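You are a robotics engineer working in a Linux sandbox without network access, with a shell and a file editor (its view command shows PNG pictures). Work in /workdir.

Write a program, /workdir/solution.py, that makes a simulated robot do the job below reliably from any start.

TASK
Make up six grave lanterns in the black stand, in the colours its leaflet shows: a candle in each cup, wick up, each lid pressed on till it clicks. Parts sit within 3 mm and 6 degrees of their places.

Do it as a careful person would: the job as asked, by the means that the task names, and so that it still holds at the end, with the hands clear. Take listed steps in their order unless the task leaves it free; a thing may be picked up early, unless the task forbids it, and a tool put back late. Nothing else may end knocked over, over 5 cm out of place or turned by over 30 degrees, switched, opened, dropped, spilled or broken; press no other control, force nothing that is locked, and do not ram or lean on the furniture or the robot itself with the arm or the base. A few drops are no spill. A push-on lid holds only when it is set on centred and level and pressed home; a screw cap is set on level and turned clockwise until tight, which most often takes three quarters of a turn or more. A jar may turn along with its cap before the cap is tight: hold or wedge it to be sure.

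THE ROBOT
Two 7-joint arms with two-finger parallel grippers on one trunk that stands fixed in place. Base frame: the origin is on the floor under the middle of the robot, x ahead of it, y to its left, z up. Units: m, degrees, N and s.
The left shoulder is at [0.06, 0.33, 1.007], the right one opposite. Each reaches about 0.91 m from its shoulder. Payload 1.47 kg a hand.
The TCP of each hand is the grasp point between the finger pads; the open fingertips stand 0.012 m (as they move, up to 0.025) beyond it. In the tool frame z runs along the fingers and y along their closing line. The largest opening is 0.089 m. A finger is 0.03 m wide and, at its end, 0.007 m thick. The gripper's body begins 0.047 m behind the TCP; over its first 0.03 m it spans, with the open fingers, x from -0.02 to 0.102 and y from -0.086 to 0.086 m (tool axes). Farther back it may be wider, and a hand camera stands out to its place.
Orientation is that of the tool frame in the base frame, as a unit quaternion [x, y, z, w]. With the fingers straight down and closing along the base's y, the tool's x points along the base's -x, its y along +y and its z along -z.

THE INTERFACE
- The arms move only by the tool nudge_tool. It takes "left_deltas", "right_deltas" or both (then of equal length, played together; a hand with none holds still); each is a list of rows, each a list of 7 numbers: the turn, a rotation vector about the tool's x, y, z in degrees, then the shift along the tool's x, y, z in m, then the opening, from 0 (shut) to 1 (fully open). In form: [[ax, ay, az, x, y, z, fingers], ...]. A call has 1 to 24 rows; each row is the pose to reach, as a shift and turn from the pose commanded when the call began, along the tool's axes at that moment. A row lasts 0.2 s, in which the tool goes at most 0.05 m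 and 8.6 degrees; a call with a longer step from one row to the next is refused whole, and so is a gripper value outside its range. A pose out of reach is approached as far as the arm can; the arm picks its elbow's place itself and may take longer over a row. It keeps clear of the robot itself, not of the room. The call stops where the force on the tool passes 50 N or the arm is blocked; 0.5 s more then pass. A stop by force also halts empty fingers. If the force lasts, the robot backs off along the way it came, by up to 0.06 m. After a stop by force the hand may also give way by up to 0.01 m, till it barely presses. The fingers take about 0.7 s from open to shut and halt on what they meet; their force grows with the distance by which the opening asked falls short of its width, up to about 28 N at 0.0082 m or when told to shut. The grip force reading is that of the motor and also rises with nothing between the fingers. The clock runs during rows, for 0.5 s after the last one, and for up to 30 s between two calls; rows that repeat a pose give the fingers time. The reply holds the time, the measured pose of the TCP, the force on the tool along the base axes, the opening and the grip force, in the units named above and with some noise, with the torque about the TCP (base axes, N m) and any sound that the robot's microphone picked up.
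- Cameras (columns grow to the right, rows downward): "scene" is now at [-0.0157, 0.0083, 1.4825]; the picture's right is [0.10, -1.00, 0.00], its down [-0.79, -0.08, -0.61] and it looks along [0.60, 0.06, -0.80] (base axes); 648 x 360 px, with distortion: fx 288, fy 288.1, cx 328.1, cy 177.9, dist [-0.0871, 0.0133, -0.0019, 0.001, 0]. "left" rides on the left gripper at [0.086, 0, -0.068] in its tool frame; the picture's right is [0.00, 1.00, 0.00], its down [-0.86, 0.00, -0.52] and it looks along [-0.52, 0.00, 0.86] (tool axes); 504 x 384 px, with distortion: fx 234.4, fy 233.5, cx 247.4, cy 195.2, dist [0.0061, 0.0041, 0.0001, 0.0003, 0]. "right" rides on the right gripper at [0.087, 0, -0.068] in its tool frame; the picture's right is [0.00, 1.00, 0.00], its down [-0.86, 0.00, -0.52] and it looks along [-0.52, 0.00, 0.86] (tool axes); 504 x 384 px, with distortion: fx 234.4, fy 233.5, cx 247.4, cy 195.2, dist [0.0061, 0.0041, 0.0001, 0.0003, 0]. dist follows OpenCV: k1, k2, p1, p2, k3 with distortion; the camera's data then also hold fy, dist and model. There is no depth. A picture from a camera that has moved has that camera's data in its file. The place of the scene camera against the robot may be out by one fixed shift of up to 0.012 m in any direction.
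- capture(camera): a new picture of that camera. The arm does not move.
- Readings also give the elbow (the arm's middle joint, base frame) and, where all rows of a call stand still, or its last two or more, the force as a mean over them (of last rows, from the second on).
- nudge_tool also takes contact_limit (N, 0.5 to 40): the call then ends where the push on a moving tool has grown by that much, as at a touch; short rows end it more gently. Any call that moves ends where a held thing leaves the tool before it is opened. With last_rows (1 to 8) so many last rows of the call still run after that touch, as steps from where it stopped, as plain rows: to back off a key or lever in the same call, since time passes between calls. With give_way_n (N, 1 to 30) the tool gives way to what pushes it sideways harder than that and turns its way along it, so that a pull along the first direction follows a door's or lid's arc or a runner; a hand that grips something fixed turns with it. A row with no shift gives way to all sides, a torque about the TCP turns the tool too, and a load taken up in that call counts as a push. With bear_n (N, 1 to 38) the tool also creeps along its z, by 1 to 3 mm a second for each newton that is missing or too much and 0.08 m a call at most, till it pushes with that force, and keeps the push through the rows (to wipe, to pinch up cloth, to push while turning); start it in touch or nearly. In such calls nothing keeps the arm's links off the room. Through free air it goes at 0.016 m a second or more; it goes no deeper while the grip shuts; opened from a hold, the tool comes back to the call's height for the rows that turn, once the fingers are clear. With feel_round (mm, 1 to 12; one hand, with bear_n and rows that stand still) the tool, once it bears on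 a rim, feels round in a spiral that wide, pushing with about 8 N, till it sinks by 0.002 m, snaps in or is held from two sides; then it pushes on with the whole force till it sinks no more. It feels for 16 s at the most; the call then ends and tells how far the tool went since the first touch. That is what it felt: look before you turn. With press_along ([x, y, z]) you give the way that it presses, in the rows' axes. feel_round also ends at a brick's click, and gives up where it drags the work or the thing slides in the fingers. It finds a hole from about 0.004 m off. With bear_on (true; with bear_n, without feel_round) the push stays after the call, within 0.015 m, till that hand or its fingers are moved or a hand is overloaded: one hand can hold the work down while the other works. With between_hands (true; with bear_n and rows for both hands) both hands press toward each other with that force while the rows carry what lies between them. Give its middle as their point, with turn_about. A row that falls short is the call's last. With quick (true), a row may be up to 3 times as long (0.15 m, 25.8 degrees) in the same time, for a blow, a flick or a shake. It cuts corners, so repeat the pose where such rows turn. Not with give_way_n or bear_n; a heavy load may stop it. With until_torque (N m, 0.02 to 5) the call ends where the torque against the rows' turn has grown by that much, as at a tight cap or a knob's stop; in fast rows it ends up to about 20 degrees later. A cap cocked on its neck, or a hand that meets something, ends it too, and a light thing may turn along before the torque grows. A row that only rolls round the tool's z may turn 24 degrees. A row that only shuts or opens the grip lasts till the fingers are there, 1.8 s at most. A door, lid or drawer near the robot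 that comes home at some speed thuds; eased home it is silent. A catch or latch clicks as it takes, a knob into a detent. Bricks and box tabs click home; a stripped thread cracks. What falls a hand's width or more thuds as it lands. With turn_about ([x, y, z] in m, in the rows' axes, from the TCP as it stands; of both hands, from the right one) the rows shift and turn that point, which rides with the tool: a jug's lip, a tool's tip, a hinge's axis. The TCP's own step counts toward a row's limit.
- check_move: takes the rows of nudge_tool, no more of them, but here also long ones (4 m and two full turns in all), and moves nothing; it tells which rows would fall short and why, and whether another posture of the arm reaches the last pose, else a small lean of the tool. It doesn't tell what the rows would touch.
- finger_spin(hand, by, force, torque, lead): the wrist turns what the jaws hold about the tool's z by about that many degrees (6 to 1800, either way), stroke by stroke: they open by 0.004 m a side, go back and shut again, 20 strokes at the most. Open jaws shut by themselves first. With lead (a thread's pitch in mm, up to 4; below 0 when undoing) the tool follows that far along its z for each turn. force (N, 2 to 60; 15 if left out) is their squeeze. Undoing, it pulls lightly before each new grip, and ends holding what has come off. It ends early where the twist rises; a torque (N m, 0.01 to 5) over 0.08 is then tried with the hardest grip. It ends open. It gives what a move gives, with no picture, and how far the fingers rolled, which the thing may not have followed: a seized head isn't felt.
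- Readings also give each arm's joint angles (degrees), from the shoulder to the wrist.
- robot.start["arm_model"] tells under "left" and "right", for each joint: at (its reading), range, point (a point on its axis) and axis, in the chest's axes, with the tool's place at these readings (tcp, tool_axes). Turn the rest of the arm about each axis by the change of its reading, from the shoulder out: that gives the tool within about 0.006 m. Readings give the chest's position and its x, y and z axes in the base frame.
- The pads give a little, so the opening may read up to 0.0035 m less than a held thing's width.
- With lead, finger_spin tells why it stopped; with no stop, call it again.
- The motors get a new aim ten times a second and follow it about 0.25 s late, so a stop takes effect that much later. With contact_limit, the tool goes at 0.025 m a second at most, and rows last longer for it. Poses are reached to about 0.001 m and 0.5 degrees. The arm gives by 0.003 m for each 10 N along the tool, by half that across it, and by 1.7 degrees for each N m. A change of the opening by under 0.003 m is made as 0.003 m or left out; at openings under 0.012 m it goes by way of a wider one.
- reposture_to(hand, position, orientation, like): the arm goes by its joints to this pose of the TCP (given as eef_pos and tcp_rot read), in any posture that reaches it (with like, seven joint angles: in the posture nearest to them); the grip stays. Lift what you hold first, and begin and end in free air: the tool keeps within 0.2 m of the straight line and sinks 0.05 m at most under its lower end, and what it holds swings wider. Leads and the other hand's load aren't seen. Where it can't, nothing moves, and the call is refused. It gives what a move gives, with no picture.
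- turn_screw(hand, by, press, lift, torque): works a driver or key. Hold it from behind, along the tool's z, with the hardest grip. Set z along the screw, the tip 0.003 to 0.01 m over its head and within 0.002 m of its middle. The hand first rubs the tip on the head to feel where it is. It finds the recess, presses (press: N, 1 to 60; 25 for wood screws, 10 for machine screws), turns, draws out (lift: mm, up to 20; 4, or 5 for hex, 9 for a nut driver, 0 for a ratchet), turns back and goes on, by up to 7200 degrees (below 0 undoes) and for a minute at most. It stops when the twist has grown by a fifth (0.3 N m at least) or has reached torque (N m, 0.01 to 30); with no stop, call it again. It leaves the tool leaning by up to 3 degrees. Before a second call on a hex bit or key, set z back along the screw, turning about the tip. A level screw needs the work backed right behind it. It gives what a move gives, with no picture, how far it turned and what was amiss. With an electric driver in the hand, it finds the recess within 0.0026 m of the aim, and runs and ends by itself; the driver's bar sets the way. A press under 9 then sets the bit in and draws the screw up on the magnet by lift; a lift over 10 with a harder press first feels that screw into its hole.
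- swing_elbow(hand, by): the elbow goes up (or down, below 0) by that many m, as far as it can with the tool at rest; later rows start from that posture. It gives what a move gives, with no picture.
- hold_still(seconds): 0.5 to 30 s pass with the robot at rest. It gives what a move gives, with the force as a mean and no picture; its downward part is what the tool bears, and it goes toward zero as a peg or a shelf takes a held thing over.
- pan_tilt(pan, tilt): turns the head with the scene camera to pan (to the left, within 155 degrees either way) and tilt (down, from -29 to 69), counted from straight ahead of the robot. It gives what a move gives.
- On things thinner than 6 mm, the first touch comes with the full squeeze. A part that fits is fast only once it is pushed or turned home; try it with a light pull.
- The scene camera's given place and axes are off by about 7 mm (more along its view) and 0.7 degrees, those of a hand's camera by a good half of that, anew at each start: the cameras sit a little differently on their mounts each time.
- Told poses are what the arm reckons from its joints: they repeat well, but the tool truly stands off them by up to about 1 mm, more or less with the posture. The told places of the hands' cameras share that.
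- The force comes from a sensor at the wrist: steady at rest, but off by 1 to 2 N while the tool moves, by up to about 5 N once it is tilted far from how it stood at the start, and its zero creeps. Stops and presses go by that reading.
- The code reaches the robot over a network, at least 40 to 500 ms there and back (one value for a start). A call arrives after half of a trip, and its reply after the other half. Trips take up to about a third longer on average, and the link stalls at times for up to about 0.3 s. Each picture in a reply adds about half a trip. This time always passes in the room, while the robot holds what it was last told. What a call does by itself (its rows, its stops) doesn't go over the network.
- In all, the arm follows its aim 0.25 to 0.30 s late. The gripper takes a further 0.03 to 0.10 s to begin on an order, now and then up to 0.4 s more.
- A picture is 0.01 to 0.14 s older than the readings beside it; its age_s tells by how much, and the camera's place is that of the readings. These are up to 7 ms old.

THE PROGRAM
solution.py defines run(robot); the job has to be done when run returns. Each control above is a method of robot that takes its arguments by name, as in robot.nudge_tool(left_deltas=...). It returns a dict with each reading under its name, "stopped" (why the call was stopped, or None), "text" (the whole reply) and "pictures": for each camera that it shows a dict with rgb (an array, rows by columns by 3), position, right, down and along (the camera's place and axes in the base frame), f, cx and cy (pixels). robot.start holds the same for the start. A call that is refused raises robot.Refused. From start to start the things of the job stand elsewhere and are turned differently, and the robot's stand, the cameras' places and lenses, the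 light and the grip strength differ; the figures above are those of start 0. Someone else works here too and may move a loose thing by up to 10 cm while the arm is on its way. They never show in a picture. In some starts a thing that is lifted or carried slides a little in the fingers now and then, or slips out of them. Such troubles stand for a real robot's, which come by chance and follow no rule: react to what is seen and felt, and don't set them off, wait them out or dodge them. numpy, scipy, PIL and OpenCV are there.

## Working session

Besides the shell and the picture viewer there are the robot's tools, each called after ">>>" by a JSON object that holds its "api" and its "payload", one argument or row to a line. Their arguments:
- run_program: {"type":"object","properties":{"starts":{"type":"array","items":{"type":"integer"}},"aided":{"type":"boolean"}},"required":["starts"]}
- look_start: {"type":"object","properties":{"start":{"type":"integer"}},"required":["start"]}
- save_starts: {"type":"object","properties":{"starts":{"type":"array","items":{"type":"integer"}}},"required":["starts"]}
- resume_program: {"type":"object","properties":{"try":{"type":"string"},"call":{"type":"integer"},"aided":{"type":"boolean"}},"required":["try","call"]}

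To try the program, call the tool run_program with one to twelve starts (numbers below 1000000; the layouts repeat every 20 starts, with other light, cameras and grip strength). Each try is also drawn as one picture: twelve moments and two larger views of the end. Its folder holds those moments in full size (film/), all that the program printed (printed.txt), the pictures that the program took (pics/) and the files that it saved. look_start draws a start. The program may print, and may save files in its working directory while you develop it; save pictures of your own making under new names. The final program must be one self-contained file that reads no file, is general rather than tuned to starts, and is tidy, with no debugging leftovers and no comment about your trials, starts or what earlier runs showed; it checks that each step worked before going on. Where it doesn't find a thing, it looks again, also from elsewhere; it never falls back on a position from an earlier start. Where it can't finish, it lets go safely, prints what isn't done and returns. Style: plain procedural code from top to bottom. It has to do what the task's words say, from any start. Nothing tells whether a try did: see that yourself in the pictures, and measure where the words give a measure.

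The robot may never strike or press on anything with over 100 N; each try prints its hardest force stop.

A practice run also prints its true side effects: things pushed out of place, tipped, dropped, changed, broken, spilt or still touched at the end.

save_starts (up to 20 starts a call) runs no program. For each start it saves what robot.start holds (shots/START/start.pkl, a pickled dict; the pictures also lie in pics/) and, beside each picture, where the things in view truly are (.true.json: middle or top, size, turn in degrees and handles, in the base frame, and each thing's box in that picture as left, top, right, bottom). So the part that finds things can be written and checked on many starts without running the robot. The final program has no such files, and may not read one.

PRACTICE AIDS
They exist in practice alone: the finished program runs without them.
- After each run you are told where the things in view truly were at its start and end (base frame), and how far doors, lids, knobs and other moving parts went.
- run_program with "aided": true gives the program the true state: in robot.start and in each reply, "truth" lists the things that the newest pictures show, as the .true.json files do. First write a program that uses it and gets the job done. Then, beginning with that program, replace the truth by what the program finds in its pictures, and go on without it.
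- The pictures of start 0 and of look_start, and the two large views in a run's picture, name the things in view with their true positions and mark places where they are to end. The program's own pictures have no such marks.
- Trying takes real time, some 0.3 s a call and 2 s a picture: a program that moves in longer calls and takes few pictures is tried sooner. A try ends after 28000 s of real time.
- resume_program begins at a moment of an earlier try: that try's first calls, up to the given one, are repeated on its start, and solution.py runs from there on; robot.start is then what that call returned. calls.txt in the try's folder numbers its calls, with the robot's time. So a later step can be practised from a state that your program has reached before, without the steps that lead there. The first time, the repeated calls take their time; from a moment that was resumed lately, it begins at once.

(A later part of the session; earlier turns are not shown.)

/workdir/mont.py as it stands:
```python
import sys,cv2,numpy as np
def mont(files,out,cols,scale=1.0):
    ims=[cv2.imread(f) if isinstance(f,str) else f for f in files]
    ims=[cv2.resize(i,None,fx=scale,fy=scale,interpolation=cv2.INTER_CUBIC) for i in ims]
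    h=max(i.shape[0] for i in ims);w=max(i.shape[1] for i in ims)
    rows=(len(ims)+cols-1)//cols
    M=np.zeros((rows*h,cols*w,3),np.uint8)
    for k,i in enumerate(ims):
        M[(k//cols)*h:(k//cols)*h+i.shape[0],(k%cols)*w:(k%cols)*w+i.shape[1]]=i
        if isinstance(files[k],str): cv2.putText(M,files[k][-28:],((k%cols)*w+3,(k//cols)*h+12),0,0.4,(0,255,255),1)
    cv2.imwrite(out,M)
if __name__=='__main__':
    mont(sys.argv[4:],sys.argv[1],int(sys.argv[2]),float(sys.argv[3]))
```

View /workdir/tmp/a.png

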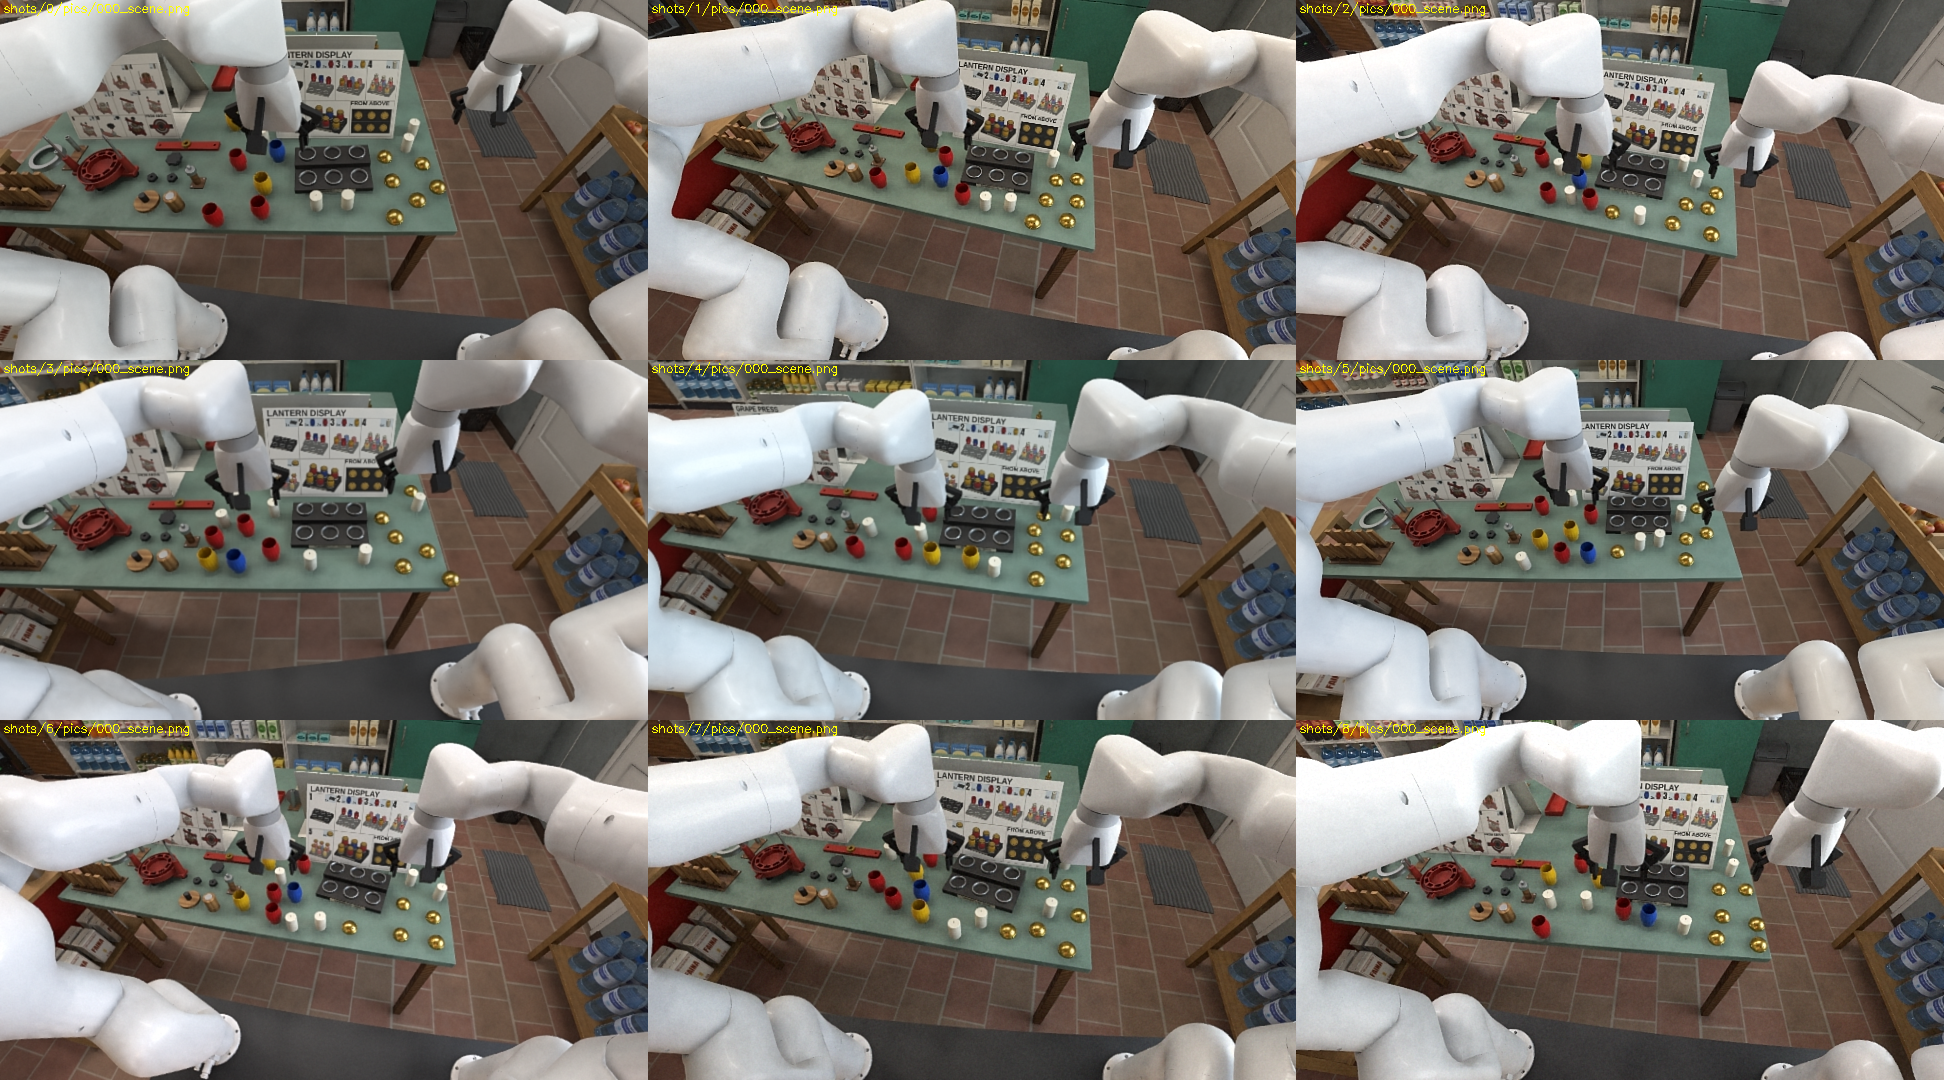

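View /workdir/tmp/b.png

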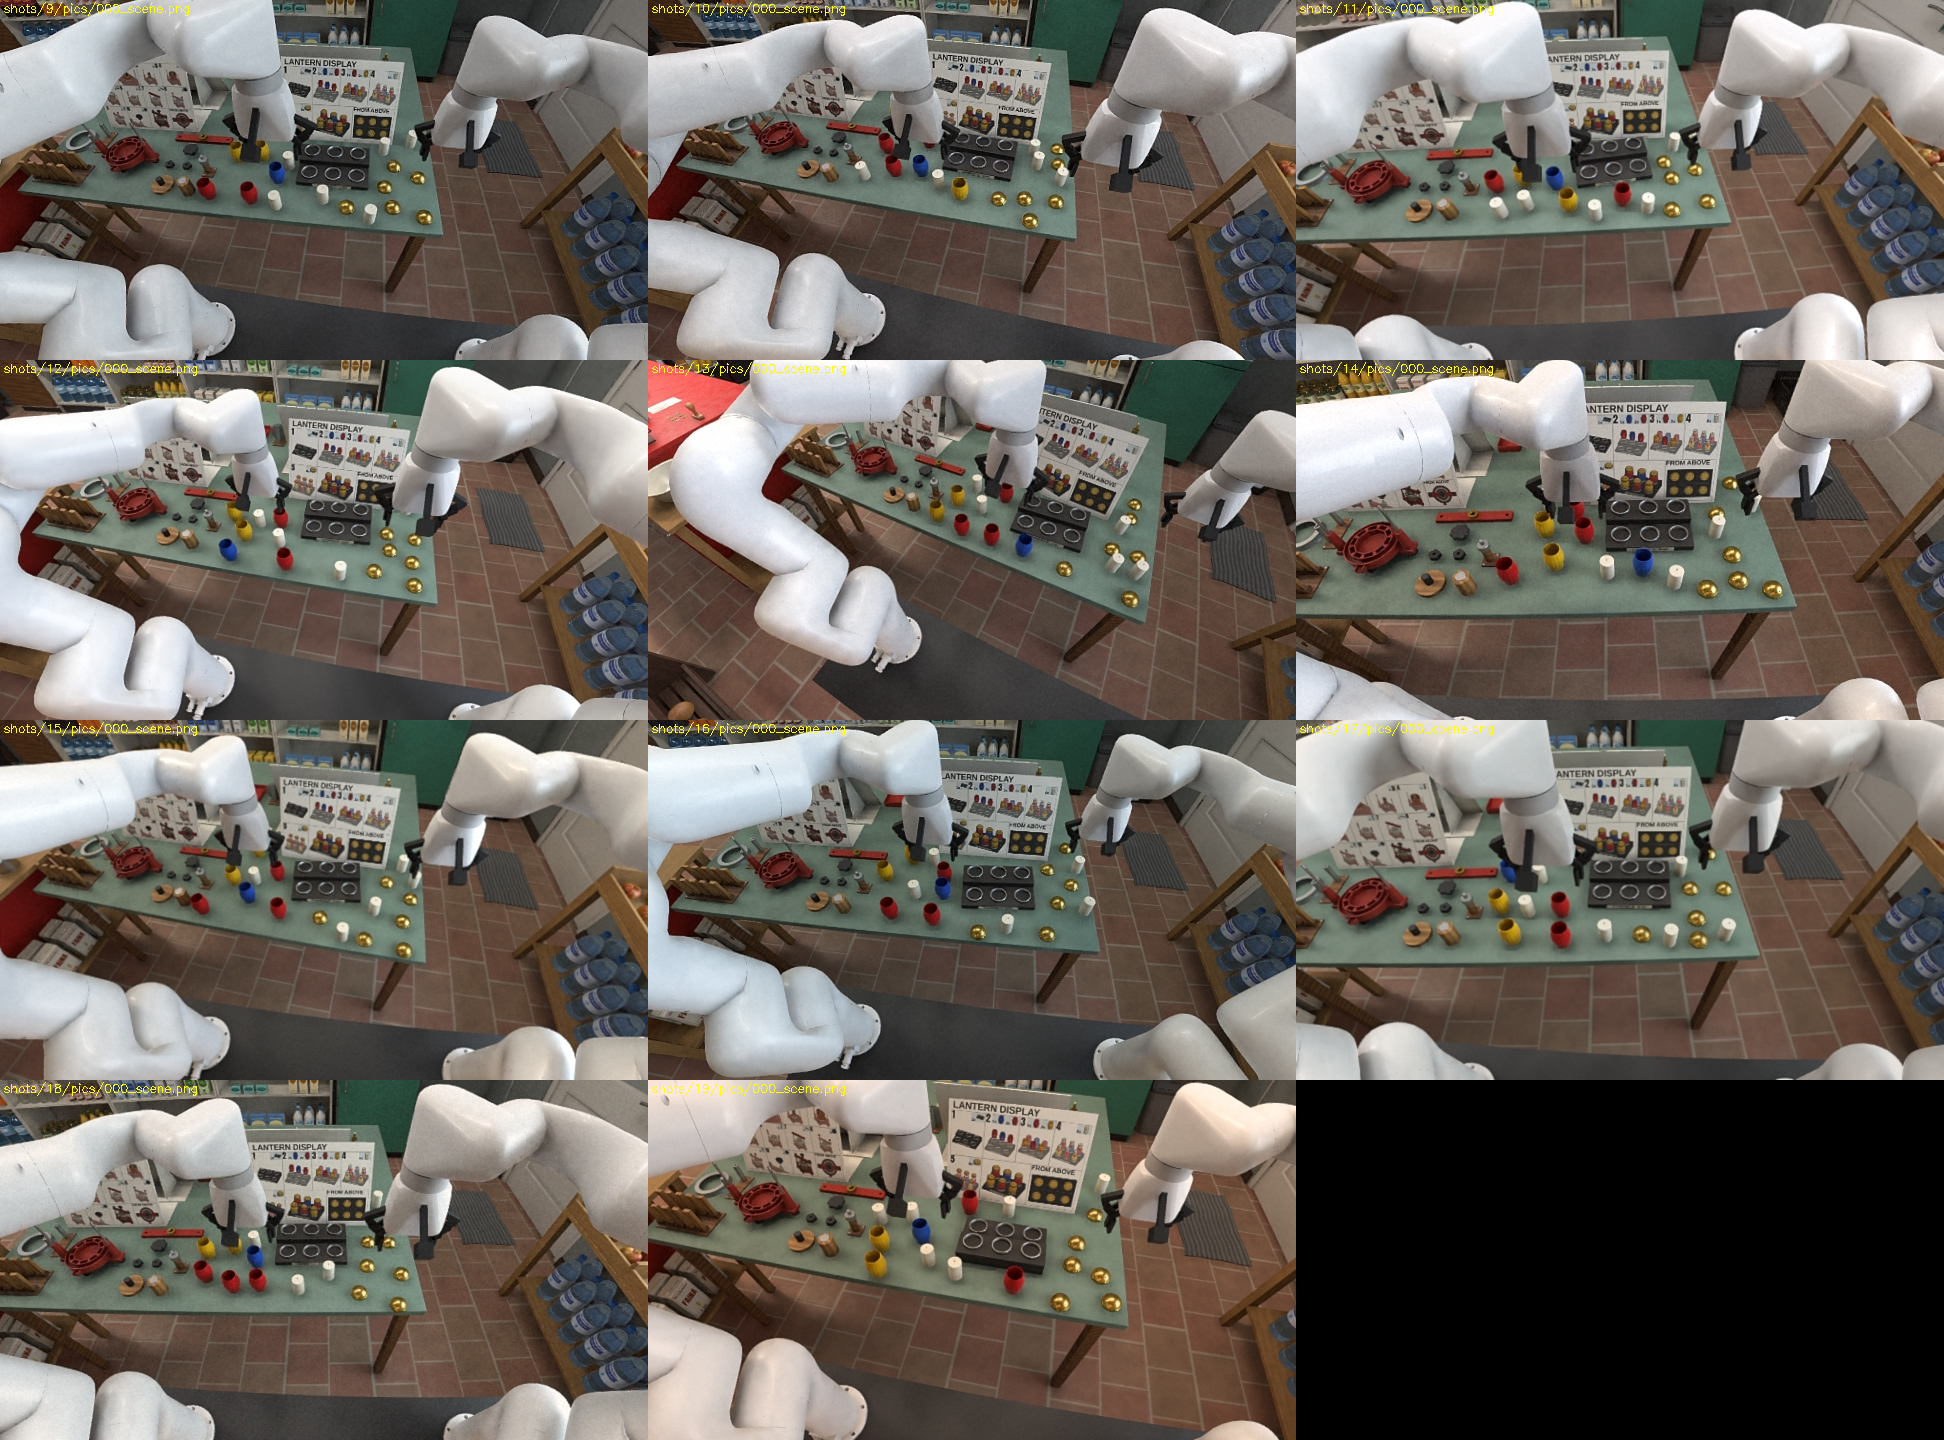

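```bash
cd /workdir; python3 - <<'E'
import json,numpy as np,cv2
M=np.full((4*330,5*400,3),255,np.uint8)
allp={}
for s in range(20):
    T={}
    for c in ['scene','left','right']:
        for t in json.load(open(f'shots/{s}/pics/000_{c}.true.json'))['things']:
            T[(t['name'],tuple(t['centre']))]=t
    ox,oy=(s%5)*400,(s//5)*330
    P=lambda x,y:(int(ox+220-y*380),int(oy+430-x*420*0.9))
    pts=[]
    for t in T.values():
        x,y,z=t['centre'];n=t['name']
        allp.setdefault(n.split()[-1],[]).append((x,y))
        if 'stand' in n:
            a=np.radians(t['yaw']);u=np.array([np.cos(a),np.sin(a)]);v=np.array([-u[1],u[0]])
            cv2.polylines(M,[np.array([P(*(np.array([x,y])+i*.122*u+j*.08*v)) for i,j in[(1,1),(1,-1),(-1,-1),(-1,1)]])],True,(0,0,0))
        else:
            col=(0,0,255) if 'red' in n else (255,0,0) if 'blue' in n else (0,220,220) if 'yellow' in n else (150,150,150) if 'wax' in n else (0,120,180)
            cv2.circle(M,P(x,y),int(t['size'][0]/2*380),col,-1); pts.append((x,y,t['size'][0]/2))
    pts=np.array(pts);d=np.hypot(pts[:,None,0]-pts[None,:,0],pts[:,None,1]-pts[None,:,1])-pts[:,None,2]-pts[None,:,2]+np.eye(len(pts))
    print(s,'min gap',d.min().round(3))
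    cv2.putText(M,str(s),(ox+5,oy+20),0,.6,(0,0,0))
cv2.imwrite('tmp/a.png',M)
for k,v in allp.items(): print(k,np.min(v,0),np.max(v,0))
im=cv2.imread('shots/3/pics/000_scene.png')[35:230,240:470]
im2=cv2.imread('shots/19/pics/000_scene.png')[15:210,260:490]
cv2.imwrite('tmp/b.png',cv2.resize(np.hstack([im,im2]),None,fx=4,fy=4,interpolation=cv2.INTER_CUBIC))
E
```

```text
0 min gap 0.032
1 min gap 0.026
2 min gap 0.024
3 min gap 0.027
4 min gap 0.034
5 min gap 0.032
6 min gap 0.02
7 min gap 0.028
8 min gap 0.028
9 min gap 0.023
10 min gap 0.027
11 min gap 0.03
12 min gap 0.031
13 min gap 0.028
14 min gap 0.038
15 min gap 0.028
16 min gap 0.018
17 min gap 0.022
18 min gap 0.028
19 min gap 0.035
stand [ 0.564 -0.086] [0.664 0.149]
cup [ 0.352 -0.05 ] [0.84 0.54]
candle [ 0.413 -0.401] [0.901 0.527]
lid [ 0.349 -0.417] [0.81  0.132]
```

View /workdir/tmp/a.png

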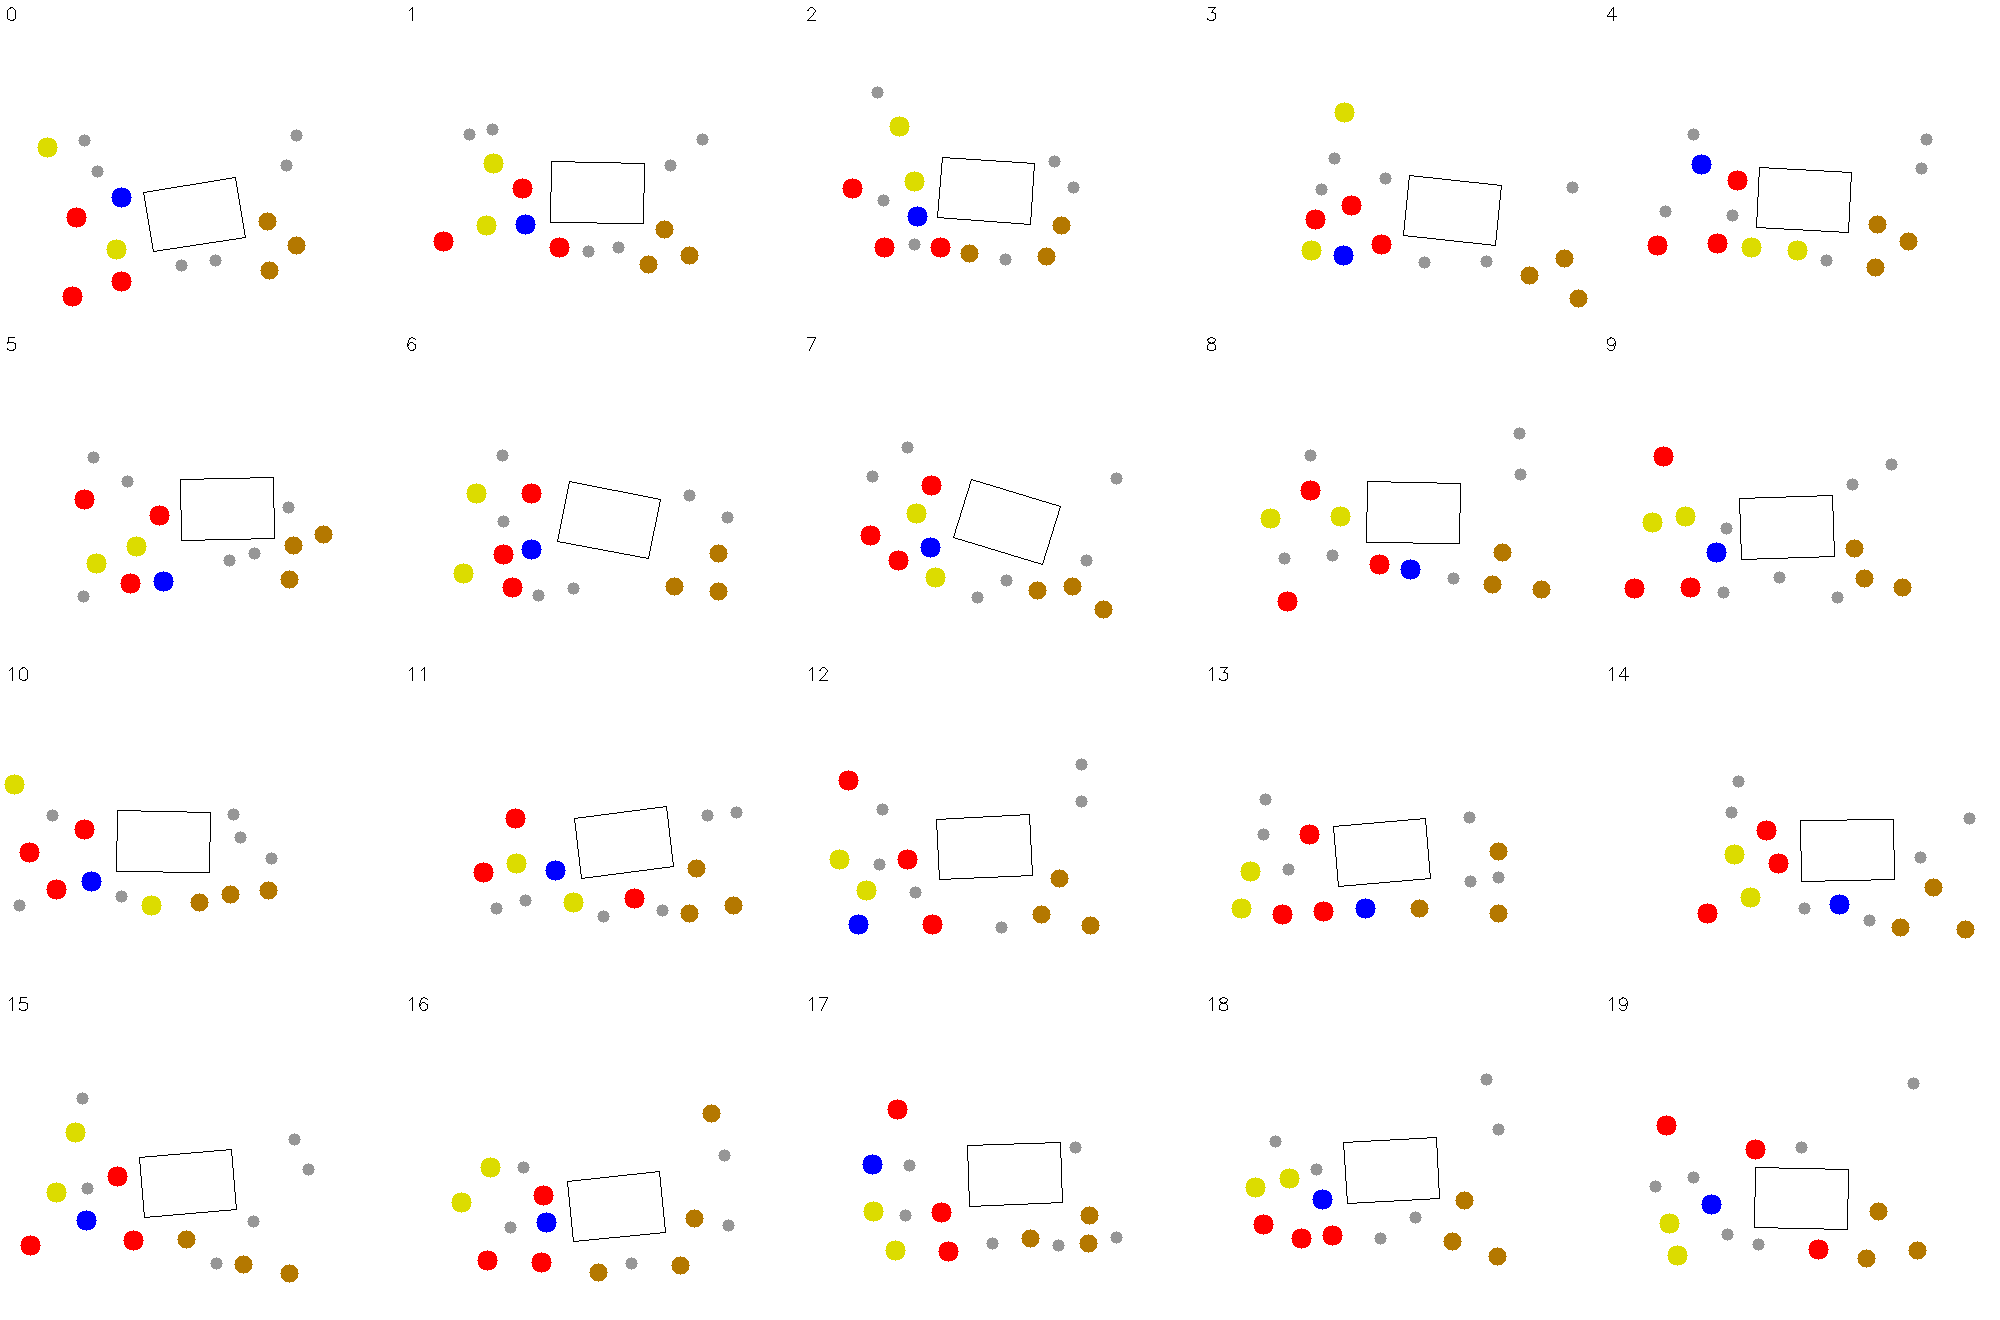

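View /workdir/tmp/b.png

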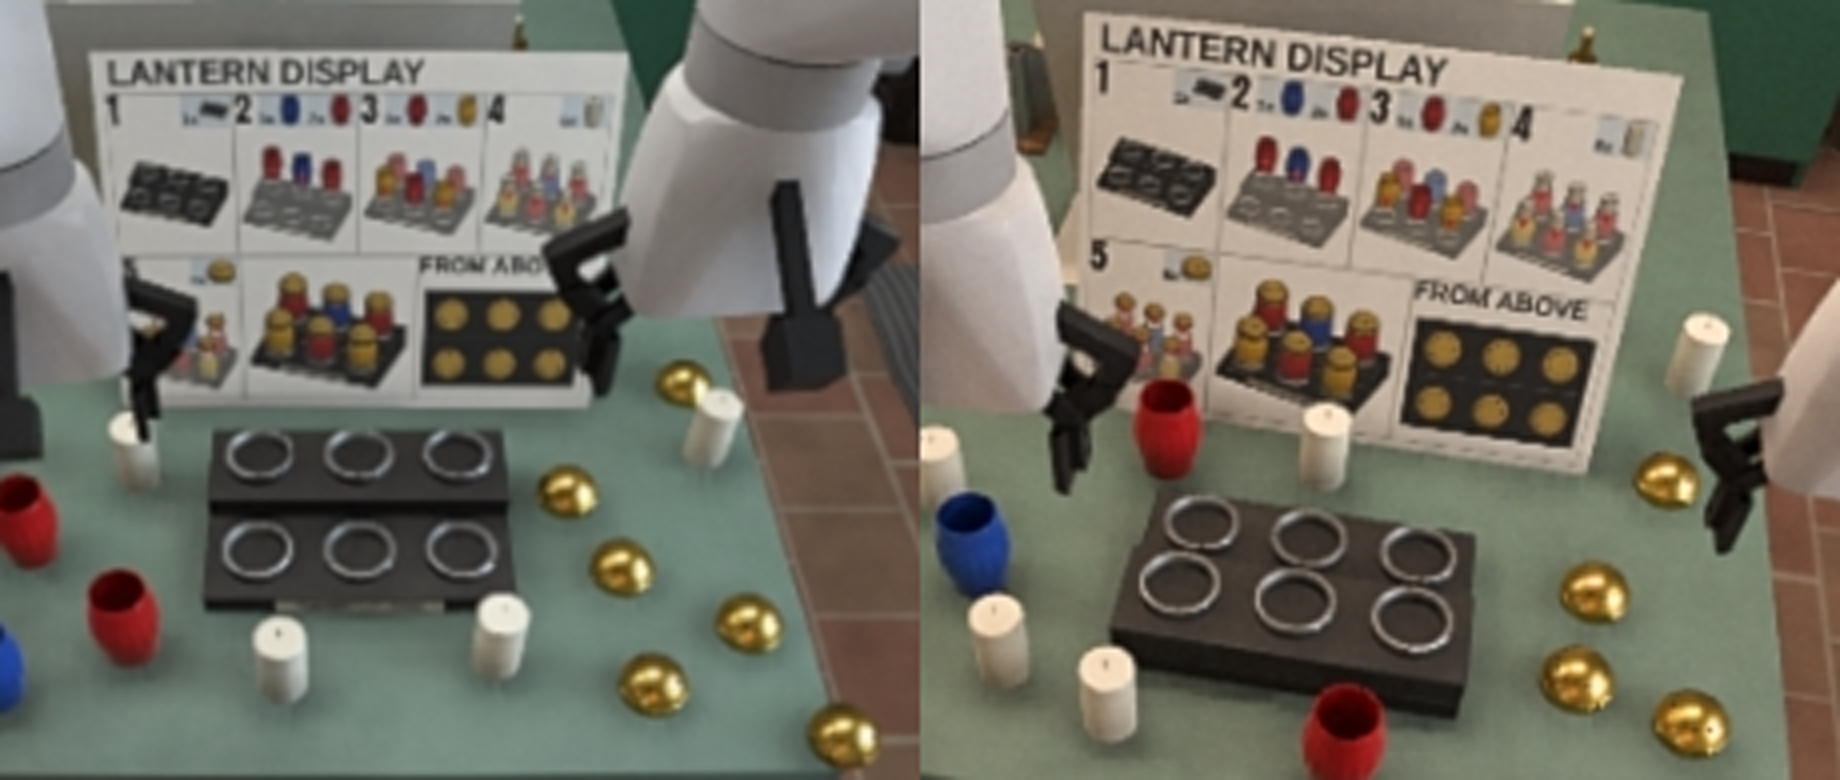

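```bash
cd /workdir; mkdir -p dev; cat > dev/lib0.py <<'E'
import numpy as np, cv2, pickle, time
from scipy.spatial.transform import Rotation as Rot
S={}
def attitude(head,lean=0.0):
    return (Rot.from_euler('z',head,degrees=True)*Rot.from_euler('y',-lean,degrees=True)).as_matrix()@np.diag([1.,-1,-1])
def pose(h):
    r=S['r'];return np.array(r[h+'_eef_pos']),Rot.from_quat(r[h+'_tcp_rot']).as_matrix()
def init(robot):
    S.update(robot=robot,r=robot.start,grip={h:min(1,robot.start[h+'_opening']/0.0888) for h in('left','right')},pics=[])
def brief(h,tag=''):
    r=S['r'];print(tag,'t',r['time'],r[h+'_eef_pos'],'F',r[h+'_contact_force'],'T',r[h+'_torque'],'op',r[h+'_opening'],r[h+'_gripper_force'],'J',r[h+'_joint angles'],'stop',r['stopped'],[l for l in r['text'].split('\n') if 'sound' in l or 'heard' in l])
def move(h,p,R=None,grip=None,speed=0.04,hold=0,**kw):
    p0,R0=pose(h)
    if R is None:R=R0
    if grip is not None:S['grip'][h]=grip
    d=R0.T@(np.array(p)-p0);w=Rot.from_matrix(R0.T@R).as_rotvec(degrees=True)
    n=int(max(1,np.ceil(np.linalg.norm(d)/speed),np.ceil(np.linalg.norm(w)/8)))
    if n+hold>24:
        move(h,p0+R0@d/2,R0@Rot.from_rotvec(w/2,degrees=True).as_matrix(),speed=speed,**kw)
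        if S['r']['stopped']: return S['r']
        return move(h,p,R,speed=speed,hold=hold,**kw)
    rows=[[*map(float,w*min(1,k/n)),*map(float,d*min(1,k/n)),S['grip'][h]] for k in range(1,n+1+hold)]
    S['r']=S['robot'].nudge_tool(**{h+'_deltas':rows},**kw)
    return S['r']
def fingers(h,w):
    S['grip'][h]=min(1,w/0.0888)
    S['r']=S['robot'].nudge_tool(**{h+'_deltas':[[0,0,0,0,0,0,S['grip'][h]]]*2})
def snap(h):
    r=S['robot'].capture(camera=h);p=dict(r['pictures'][h]);p['cam']=h
    p['r']={k:v for k,v in r.items() if k!='pictures'}
    S['pics'].append(p);return p
def dump():
    pickle.dump(S['pics'],open('pics.pkl','wb'))
E
cat > dev/e1.py <<'E'
def run(robot):
    init(robot)
    t=time.time()
    r=move('left',[0.45,0.3,1.1],attitude(-90));print(r['text'],list(r.keys()),list(r['pictures']),time.time()-t)
    move('left',[0.5,0.3,1.05],attitude(0,31));brief('left')
    move('right',[0.45,-0.35,1.1],attitude(90));brief('right')
    move('right',[0.5,-0.35,1.05],attitude(0,31));brief('right')
    p=snap('left');print(p['r']['text']);snap('right')
    move('right',[0.56,-0.10,0.88],attitude(25,31));brief('right');snap('right')
    move('right',[0.43,-0.379,0.80],attitude(0,31));brief('right');snap('right')
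    fingers('right',0.05);brief('right');snap('right')
    fingers('right',0.0);brief('right');snap('right')
    fingers('right',0.1)
    move('left',[0.53,0.276,0.87],attitude(0,31));brief('left');snap('left')
    move('left',[0.70,0.224,0.87],attitude(0,31));brief('left');snap('left')
    snap('scene')
    move('right',[0.40,-0.379,0.90],attitude(0,31));
    move('right',[0.36,-0.379,0.9],attitude(0,90));brief('right')
    R=attitude(0,90)@Rot.from_euler('z',90,degrees=True).as_matrix()
    move('right',[0.36,-0.379,0.9],R);brief('right');snap('right')
    move('right',[0.36,-0.379,0.82],R,contact_limit=5);brief('right');snap('right')
    snap('scene')
    move('left',[0.5,0.2,1.0],attitude(0,31))
    for x in (0.8,0.85,0.88,0.9,0.92):
        p0,R0=pose('left');d=R0.T@(np.array([x,0.33,0.85])-p0)
        r=robot.check_move(left_deltas=[[0,0,0,*map(float,d),1]]);print(x,r)
    print(time.time()-t)
    dump()
E
cat dev/lib0.py dev/e1.py > solution.py
```

```text
(no output)
```

>>> {"api": "run_program", "payload": {
  "starts": [3],
  "aided": true
}}

```text
start 3: the program ran to its end; ended at 36 s after 33 calls; force stops 0; side effects: none; picture: runs/003_start3/film.png
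truly, at the start (base frame, m): lantern stand middle [0.581, -0.086, 0.778], turned -96.0 degrees; red lantern cup middle [0.557, 0.276, 0.784], turned -13.0 degrees; wax candle middle [0.717, 0.224, 0.785], turned -13.0 degrees; blue lantern cup middle [0.461, 0.201, 0.784], turned 28.0 degrees; wax candle middle [0.635, 0.258, 0.785], turned -81.0 degrees; red lantern cup middle [0.492, 0.101, 0.784], turned 166.0 degrees; wax candle middle [0.447, -0.175, 0.785], turned 55.0 degrees; yellow lantern cup middle [0.476, 0.285, 0.784], turned -176.0 degrees; wax candle middle [0.642, -0.401, 0.785], turned 103.0 degrees; red lantern cup middle [0.595, 0.181, 0.784], turned 119.0 degrees; wax candle middle [0.665, 0.092, 0.785], turned -22.0 degrees; yellow lantern cup middle [0.84, 0.2, 0.784], turned 68.0 degrees; wax candle middle [0.444, -0.013, 0.785], turned 88.0 degrees; lantern lid middle [0.455, -0.379, 0.763], turned -10.0 degrees; lantern lid middle [0.349, -0.417, 0.763], turned -43.0 degrees; lantern lid middle [0.409, -0.288, 0.763], turned 54.0 degrees
truly, at the end (base frame, m): lantern stand middle [0.581, -0.086, 0.778], turned -96.0 degrees; red lantern cup middle [0.557, 0.276, 0.784], turned -13.0 degrees; wax candle middle [0.717, 0.224, 0.785], turned -13.0 degrees; blue lantern cup middle [0.461, 0.201, 0.784], turned 28.0 degrees; wax candle middle [0.635, 0.258, 0.785], turned -81.0 degrees; red lantern cup middle [0.492, 0.101, 0.784], turned 166.0 degrees; wax candle middle [0.447, -0.175, 0.785], turned 55.0 degrees; yellow lantern cup middle [0.476, 0.285, 0.784], turned -176.0 degrees; wax candle middle [0.642, -0.401, 0.785], turned 103.0 degrees; red lantern cup middle [0.595, 0.181, 0.784], turned 119.0 degrees; wax candle middle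 [0.665, 0.092, 0.785], turned -22.0 degrees; yellow lantern cup middle [0.84, 0.2, 0.784], turned 68.0 degrees; wax candle middle [0.444, -0.013, 0.785], turned 88.0 degrees; lantern lid middle [0.455, -0.379, 0.763], turned -10.0 degrees; lantern lid middle [0.349, -0.417, 0.763], turned -43.0 degrees; lantern lid middle [0.409, -0.288, 0.763], turned 54.0 degrees
hort': 'row 1 (row 1: the arm is stretched; short by 0.022 m and 0.0 degrees; no clear posture reaches the last pose from here)', 'truth': [{'name': 'lantern stand', 'centre': [0.581, -0.086, 0.778], 'size': [0.244, 0.16, 0.058], 'yaw': -96.0, 'tilt': 0, 'foot_top_z': [0.749, 0.807]}, {'name': 'red lantern cup', 'centre': [0.557, 0.276, 0.784], 'size': [0.054, 0.054, 0.07], 'yaw': -13.0, 'tilt': 0, 'foot_top_z': [0.749, 0.819]}, {'name': 'wax candle', 'centre': [0.717, 0.224, 0.785], 'size': [0.036, 0.036, 0.072], 'yaw': -13.0, 'tilt': 0, 'foot_top_z': [0.749, 0.821]}, {'name': 'blue lantern cup', 'centre': [0.461, 0.201, 0.784], 'size': [0.054, 0.054, 0.07], 'yaw': 28.0, 'tilt': 0, 'foot_top_z': [0.749, 0.819]}, {'name': 'wax candle', 'centre': [0.635, 0.258, 0.785], 'size': [0.036, 0.036, 0.072], 'yaw': -81.0, 'tilt': 0, 'foot_top_z': [0.749, 0.821]}, {'name': 'red lantern cup', 'centre': [0.492, 0.101, 0.784], 'size': [0.054, 0.054, 0.07], 'yaw': 166.0, 'tilt': 0, 'foot_top_z': [0.749, 0.819]}, {'name': 'wax candle', 'centre': [0.447, -0.175, 0.785], 'size': [0.036, 0.036, 0.072], 'yaw': 55.0, 'tilt': 0, 'foot_top_z': [0.749, 0.821]}, {'name': 'yellow lantern cup', 'centre': [0.476, 0.285, 0.784], 'size': [0.054, 0.054, 0.07], 'yaw': -176.0, 'tilt': 0, 'foot_top_z': [0.749, 0.819]}, {'name': 'wax candle', 'centre': [0.642, -0.401, 0.785], 'size': [0.036, 0.036, 0.072], 'yaw': 103.0, 'tilt': 0, 'foot_top_z':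 [0.749, 0.821]}, {'name': 'red lantern cup', 'centre': [0.595, 0.181, 0.784], 'size': [0.054, 0.054, 0.07], 'yaw': 119.0, 'tilt': 0, 'foot_top_z': [0.749, 0.819]}, {'name': 'wax candle', 'centre': [0.665, 0.092, 0.785], 'size': [0.036, 0.036, 0.072], 'yaw': -22.0, 'tilt': 0, 'foot_top_z': [0.749, 0.821]}, {'name': 'yellow lantern cup', 'centre': [0.84, 0.2, 0.784], 'size': [0.054, 0.054, 0.07], 'yaw': 68.0, 'tilt': 0, 'foot_top_z': [0.749, 0.819]}, {'name': 'wax candle', 'centre': [0.444, -0.013, 0.785], 'size': [0.036, 0.036, 0.072], 'yaw': 88.0, 'tilt': 0, 'foot_top_z': [0.749, 0.821]}, {'name': 'lantern lid', 'centre': [0.455, -0.379, 0.763], 'size': [0.051, 0.051, 0.028], 'yaw': -10.0, 'tilt': 0, 'foot_top_z': [0.749, 0.777]}, {'name': 'lantern lid', 'centre': [0.349, -0.417, 0.763], 'size': [0.051, 0.051, 0.028], 'yaw': -43.0, 'tilt': 0, 'foot_top_z': [0.749, 0.777]}, {'name': 'lantern lid', 'centre': [0.409, -0.288, 0.763], 'size': [0.051, 0.051, 0.028], 'yaw': 54.0, 'tilt': 0, 'foot_top_z': [0.749, 0.777]}], 'pictures': {}}
25.647226810455322
```

```bash
cd /workdir; ls runs/003_start3 runs/003_start3/pics | head -60 | tr '\n' ' '; cut -c1-330 runs/003_start3/printed.txt; python3 mont.py tmp/a.png 4 1 runs/003_start3/pics/*.png
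```

```text
runs/003_start3: calls.txt film film.png pics pics.pkl printed.txt solution.py  runs/003_start3/pics: 000_left.json 000_left.png 000_right.json 000_right.png 000_scene.json 000_scene.png 007_left.json 007_left.png 008_right.json 008_right.png 010_right.json 010_right.png 013_right.json 013_right.png 015_right.json 015_right.png 017_right.json 017_right.png 021_left.json 021_left.png 023_left.json 023_left.png 024_scene.json 024_scene.png 028_right.json 028_right.png 031_right.json 031_right.png 032_scene.json 032_scene.png time: 3.0
left_eef_pos: [0.4505, 0.2999, 1.1003]
left_tcp_rot: [0.707, -0.707, 0.0, 0.0]
left_contact_force: [0.3, 0.0, -0.1]
left_torque: [-0.01, 0.04, 0.0]
left_opening: 0.0888
left_gripper_force: 0.1
left_joint angles: [12.1, -16.6, -6.4, 112.0, -1.8, 84.5, -83.8]
left_elbow: [0.0278, 0.3428, 1.3031]
right_eef_pos: [0.4013, -0.2312, 1.0921]
right_tcp_rot: [0.0, 1.0, 0.0, 0.0]
right_contact_force: [0.0, 0.1, 0.0]
right_torque: [0.0, -0.01, -0.01]
right_opening: 0.0888
right_gripper_force: 0.1
right_joint angles: [88.7, -43.9, -47.4, 117.3, -30.8, 95.0, -132.3]
right_elbow: [0.095, -0.508, 1.2431]
left joints allow a turn about the tool's z of: [100.0, -270.0]
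chest position: [-0.0001, -0.0001, 1.0069]
chest axes: [[1.0, 0.0, 0.0], [0.0, 1.0, 0.0], [0.0, 0.0, 1.0]]
head pan, tilt: [-6.4, 52.5] ['stopped', 'text', 'time', 'left_eef_pos', 'left_tcp_rot', 'left_contact_force', 'left_torque', 'left_opening', 'left_gripper_force', 'left_joint angles', 'left_elbow', 'right_eef_pos', 'right_tcp_rot', 'right_contact_force', 'right_torque', 'right_opening', 'right_gripper_force', 'right_joint angle
 t 6.1 [0.4997, 0.2994, 1.0503] F [1.7, -0.3, 1.4] T [0.02, 0.3, 0.01] op 0.0888 0.1 J [-6.4, -29.6, 10.2, 142.7, 5.1, 35.4, 0.5] stop None []
 t 9.1 [0.4498, -0.3502, 1.1002] F [-0.1, 0.4, -0.1] T [-0.05, -0.02, 0.0] op 0.0888 0.2 J [63.6, -30.3, -49.7, 111.0, -22.4, 89.8, -71.7] stop None []
 t 12.2 [0.4996, -0.3497, 1.0495] F [0.0, 0.0, 0.0] T [-0.01, 0.0, -0.01] op 0.0888 0.1 J [30.4, -33.7, -29.8, 141.8, -26.7, 38.9, 16.8] stop None []
taken
 t 15.6 [0.5604, -0.0998, 0.8813] F [-0.3, 0.1, 0.2] T [-0.01, -0.01, -0.03] op 0.0888 0.0 J [49.1, 9.9, -21.9, 134.8, 21.8, 5.5, -17.4] stop None []
 t 18.3 [0.4307, -0.3795, 0.8007] F [0.0, -0.1, 0.0] T [0.01, 0.01, 0.0] op 0.0888 0.1 J [29.1, 0.5, -29.7, 149.3, 141.3, 1.1, -141.9] stop None []
 t 20.7 [0.4308, -0.379, 0.8001] F [-0.1, 0.0, -0.1] T [0.0, -0.02, 0.0] op 0.0499 0.0 J [29.2, 0.7, -29.7, 149.2, 141.9, 1.1, -142.4] stop None []
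 t 22.3 [0.4308, -0.379, 0.8] F [-0.1, 0.1, -0.1] T [-0.01, -0.02, 0.0] op 0.0 22.3 J [29.1, 0.7, -29.7, 149.2, 141.9, 1.1, -142.4] stop None []
 t 25.9 [0.5287, 0.2758, 0.8705] F [1.4, -0.5, 1.1] T [0.05, 0.24, 0.04] op 0.0888 0.1 J [-30.8, -2.3, 33.2, 150.4, -31.6, 0.7, 34.4] stop None []
 t 27.7 [0.7004, 0.2235, 0.8689] F [1.3, -0.1, 1.3] T [0.01, 0.26, 0.0] op 0.0888 0.0 J [-20.5, 30.4, 31.8, 108.5, -54.2, 21.5, 50.8] stop None []
 t 31.3 [0.3799, -0.3792, 0.8998] F [-0.2, 0.0, -0.1] T [-0.02, -0.02, 0.0] op 0.0888 0.1 J [-14.9, -45.4, 13.1, 177.8, 147.2, 17.2, -143.1] stop None []
 t 32.2 [0.3799, -0.379, 0.8997] F [0.1, 0.0, -0.1] T [-0.03, -0.01, 0.01] op 0.0888 0.1 J [-14.6, -45.3, 12.4, 177.8, 146.6, 17.3, -142.5] stop None []
 t 33.2 [0.38, -0.3791, 0.8998] F [0.0, 0.0, -0.2] T [-0.02, -0.01, 0.01] op 0.0888 0.1 J [-14.6, -45.4, 12.5, 177.8, 146.6, 17.3, -142.5] stop None []
0.8 {'stopped': None, 'text': 'every row is in reach', 'every row is in reach': '', 'truth': [{'name': 'lantern stand', 'centre': [0.581, -0.086, 0.778], 'size': [0.244, 0.16, 0.058], 'yaw': -96.0, 'tilt': 0, 'foot_top_z': [0.749, 0.807]}, {'name': 'red lantern cup', 'centre': [0.557, 0.276, 0.784], 'size': [0.054, 0.054, 0.07],
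0.85 {'stopped': None, 'text': 'every row is in reach', 'every row is in reach': '', 'truth': [{'name': 'lantern stand', 'centre': [0.581, -0.086, 0.778], 'size': [0.244, 0.16, 0.058], 'yaw': -96.0, 'tilt': 0, 'foot_top_z': [0.749, 0.807]}, {'name': 'red lantern cup', 'centre': [0.557, 0.276, 0.784], 'size': [0.054, 0.054, 0.07]
0.88 {'stopped': None, 'text': 'every row is in reach', 'every row is in reach': '', 'truth': [{'name': 'lantern stand', 'centre': [0.581, -0.086, 0.778], 'size': [0.244, 0.16, 0.058], 'yaw': -96.0, 'tilt': 0, 'foot_top_z': [0.749, 0.807]}, {'name': 'red lantern cup', 'centre': [0.557, 0.276, 0.784], 'size': [0.054, 0.054, 0.07]
0.9 {'stopped': None, 'text': 'every row is in reach', 'every row is in reach': '', 'truth': [{'name': 'lantern stand', 'centre': [0.581, -0.086, 0.778], 'size': [0.244, 0.16, 0.058], 'yaw': -96.0, 'tilt': 0, 'foot_top_z': [0.749, 0.807]}, {'name': 'red lantern cup', 'centre': [0.557, 0.276, 0.784], 'size': [0.054, 0.054, 0.07],
0.92 {'stopped': None, 'text': 'left hand would fall short: row 1 (row 1: the arm is stretched; short by 0.022 m and 0.0 degrees; no clear posture reaches the last pose from here)', 'left hand would fall short': 'row 1 (row 1: the arm is stretched; short by 0.022 m and 0.0 degrees; no clear posture reaches the last pose from her
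25.647226810455322
```

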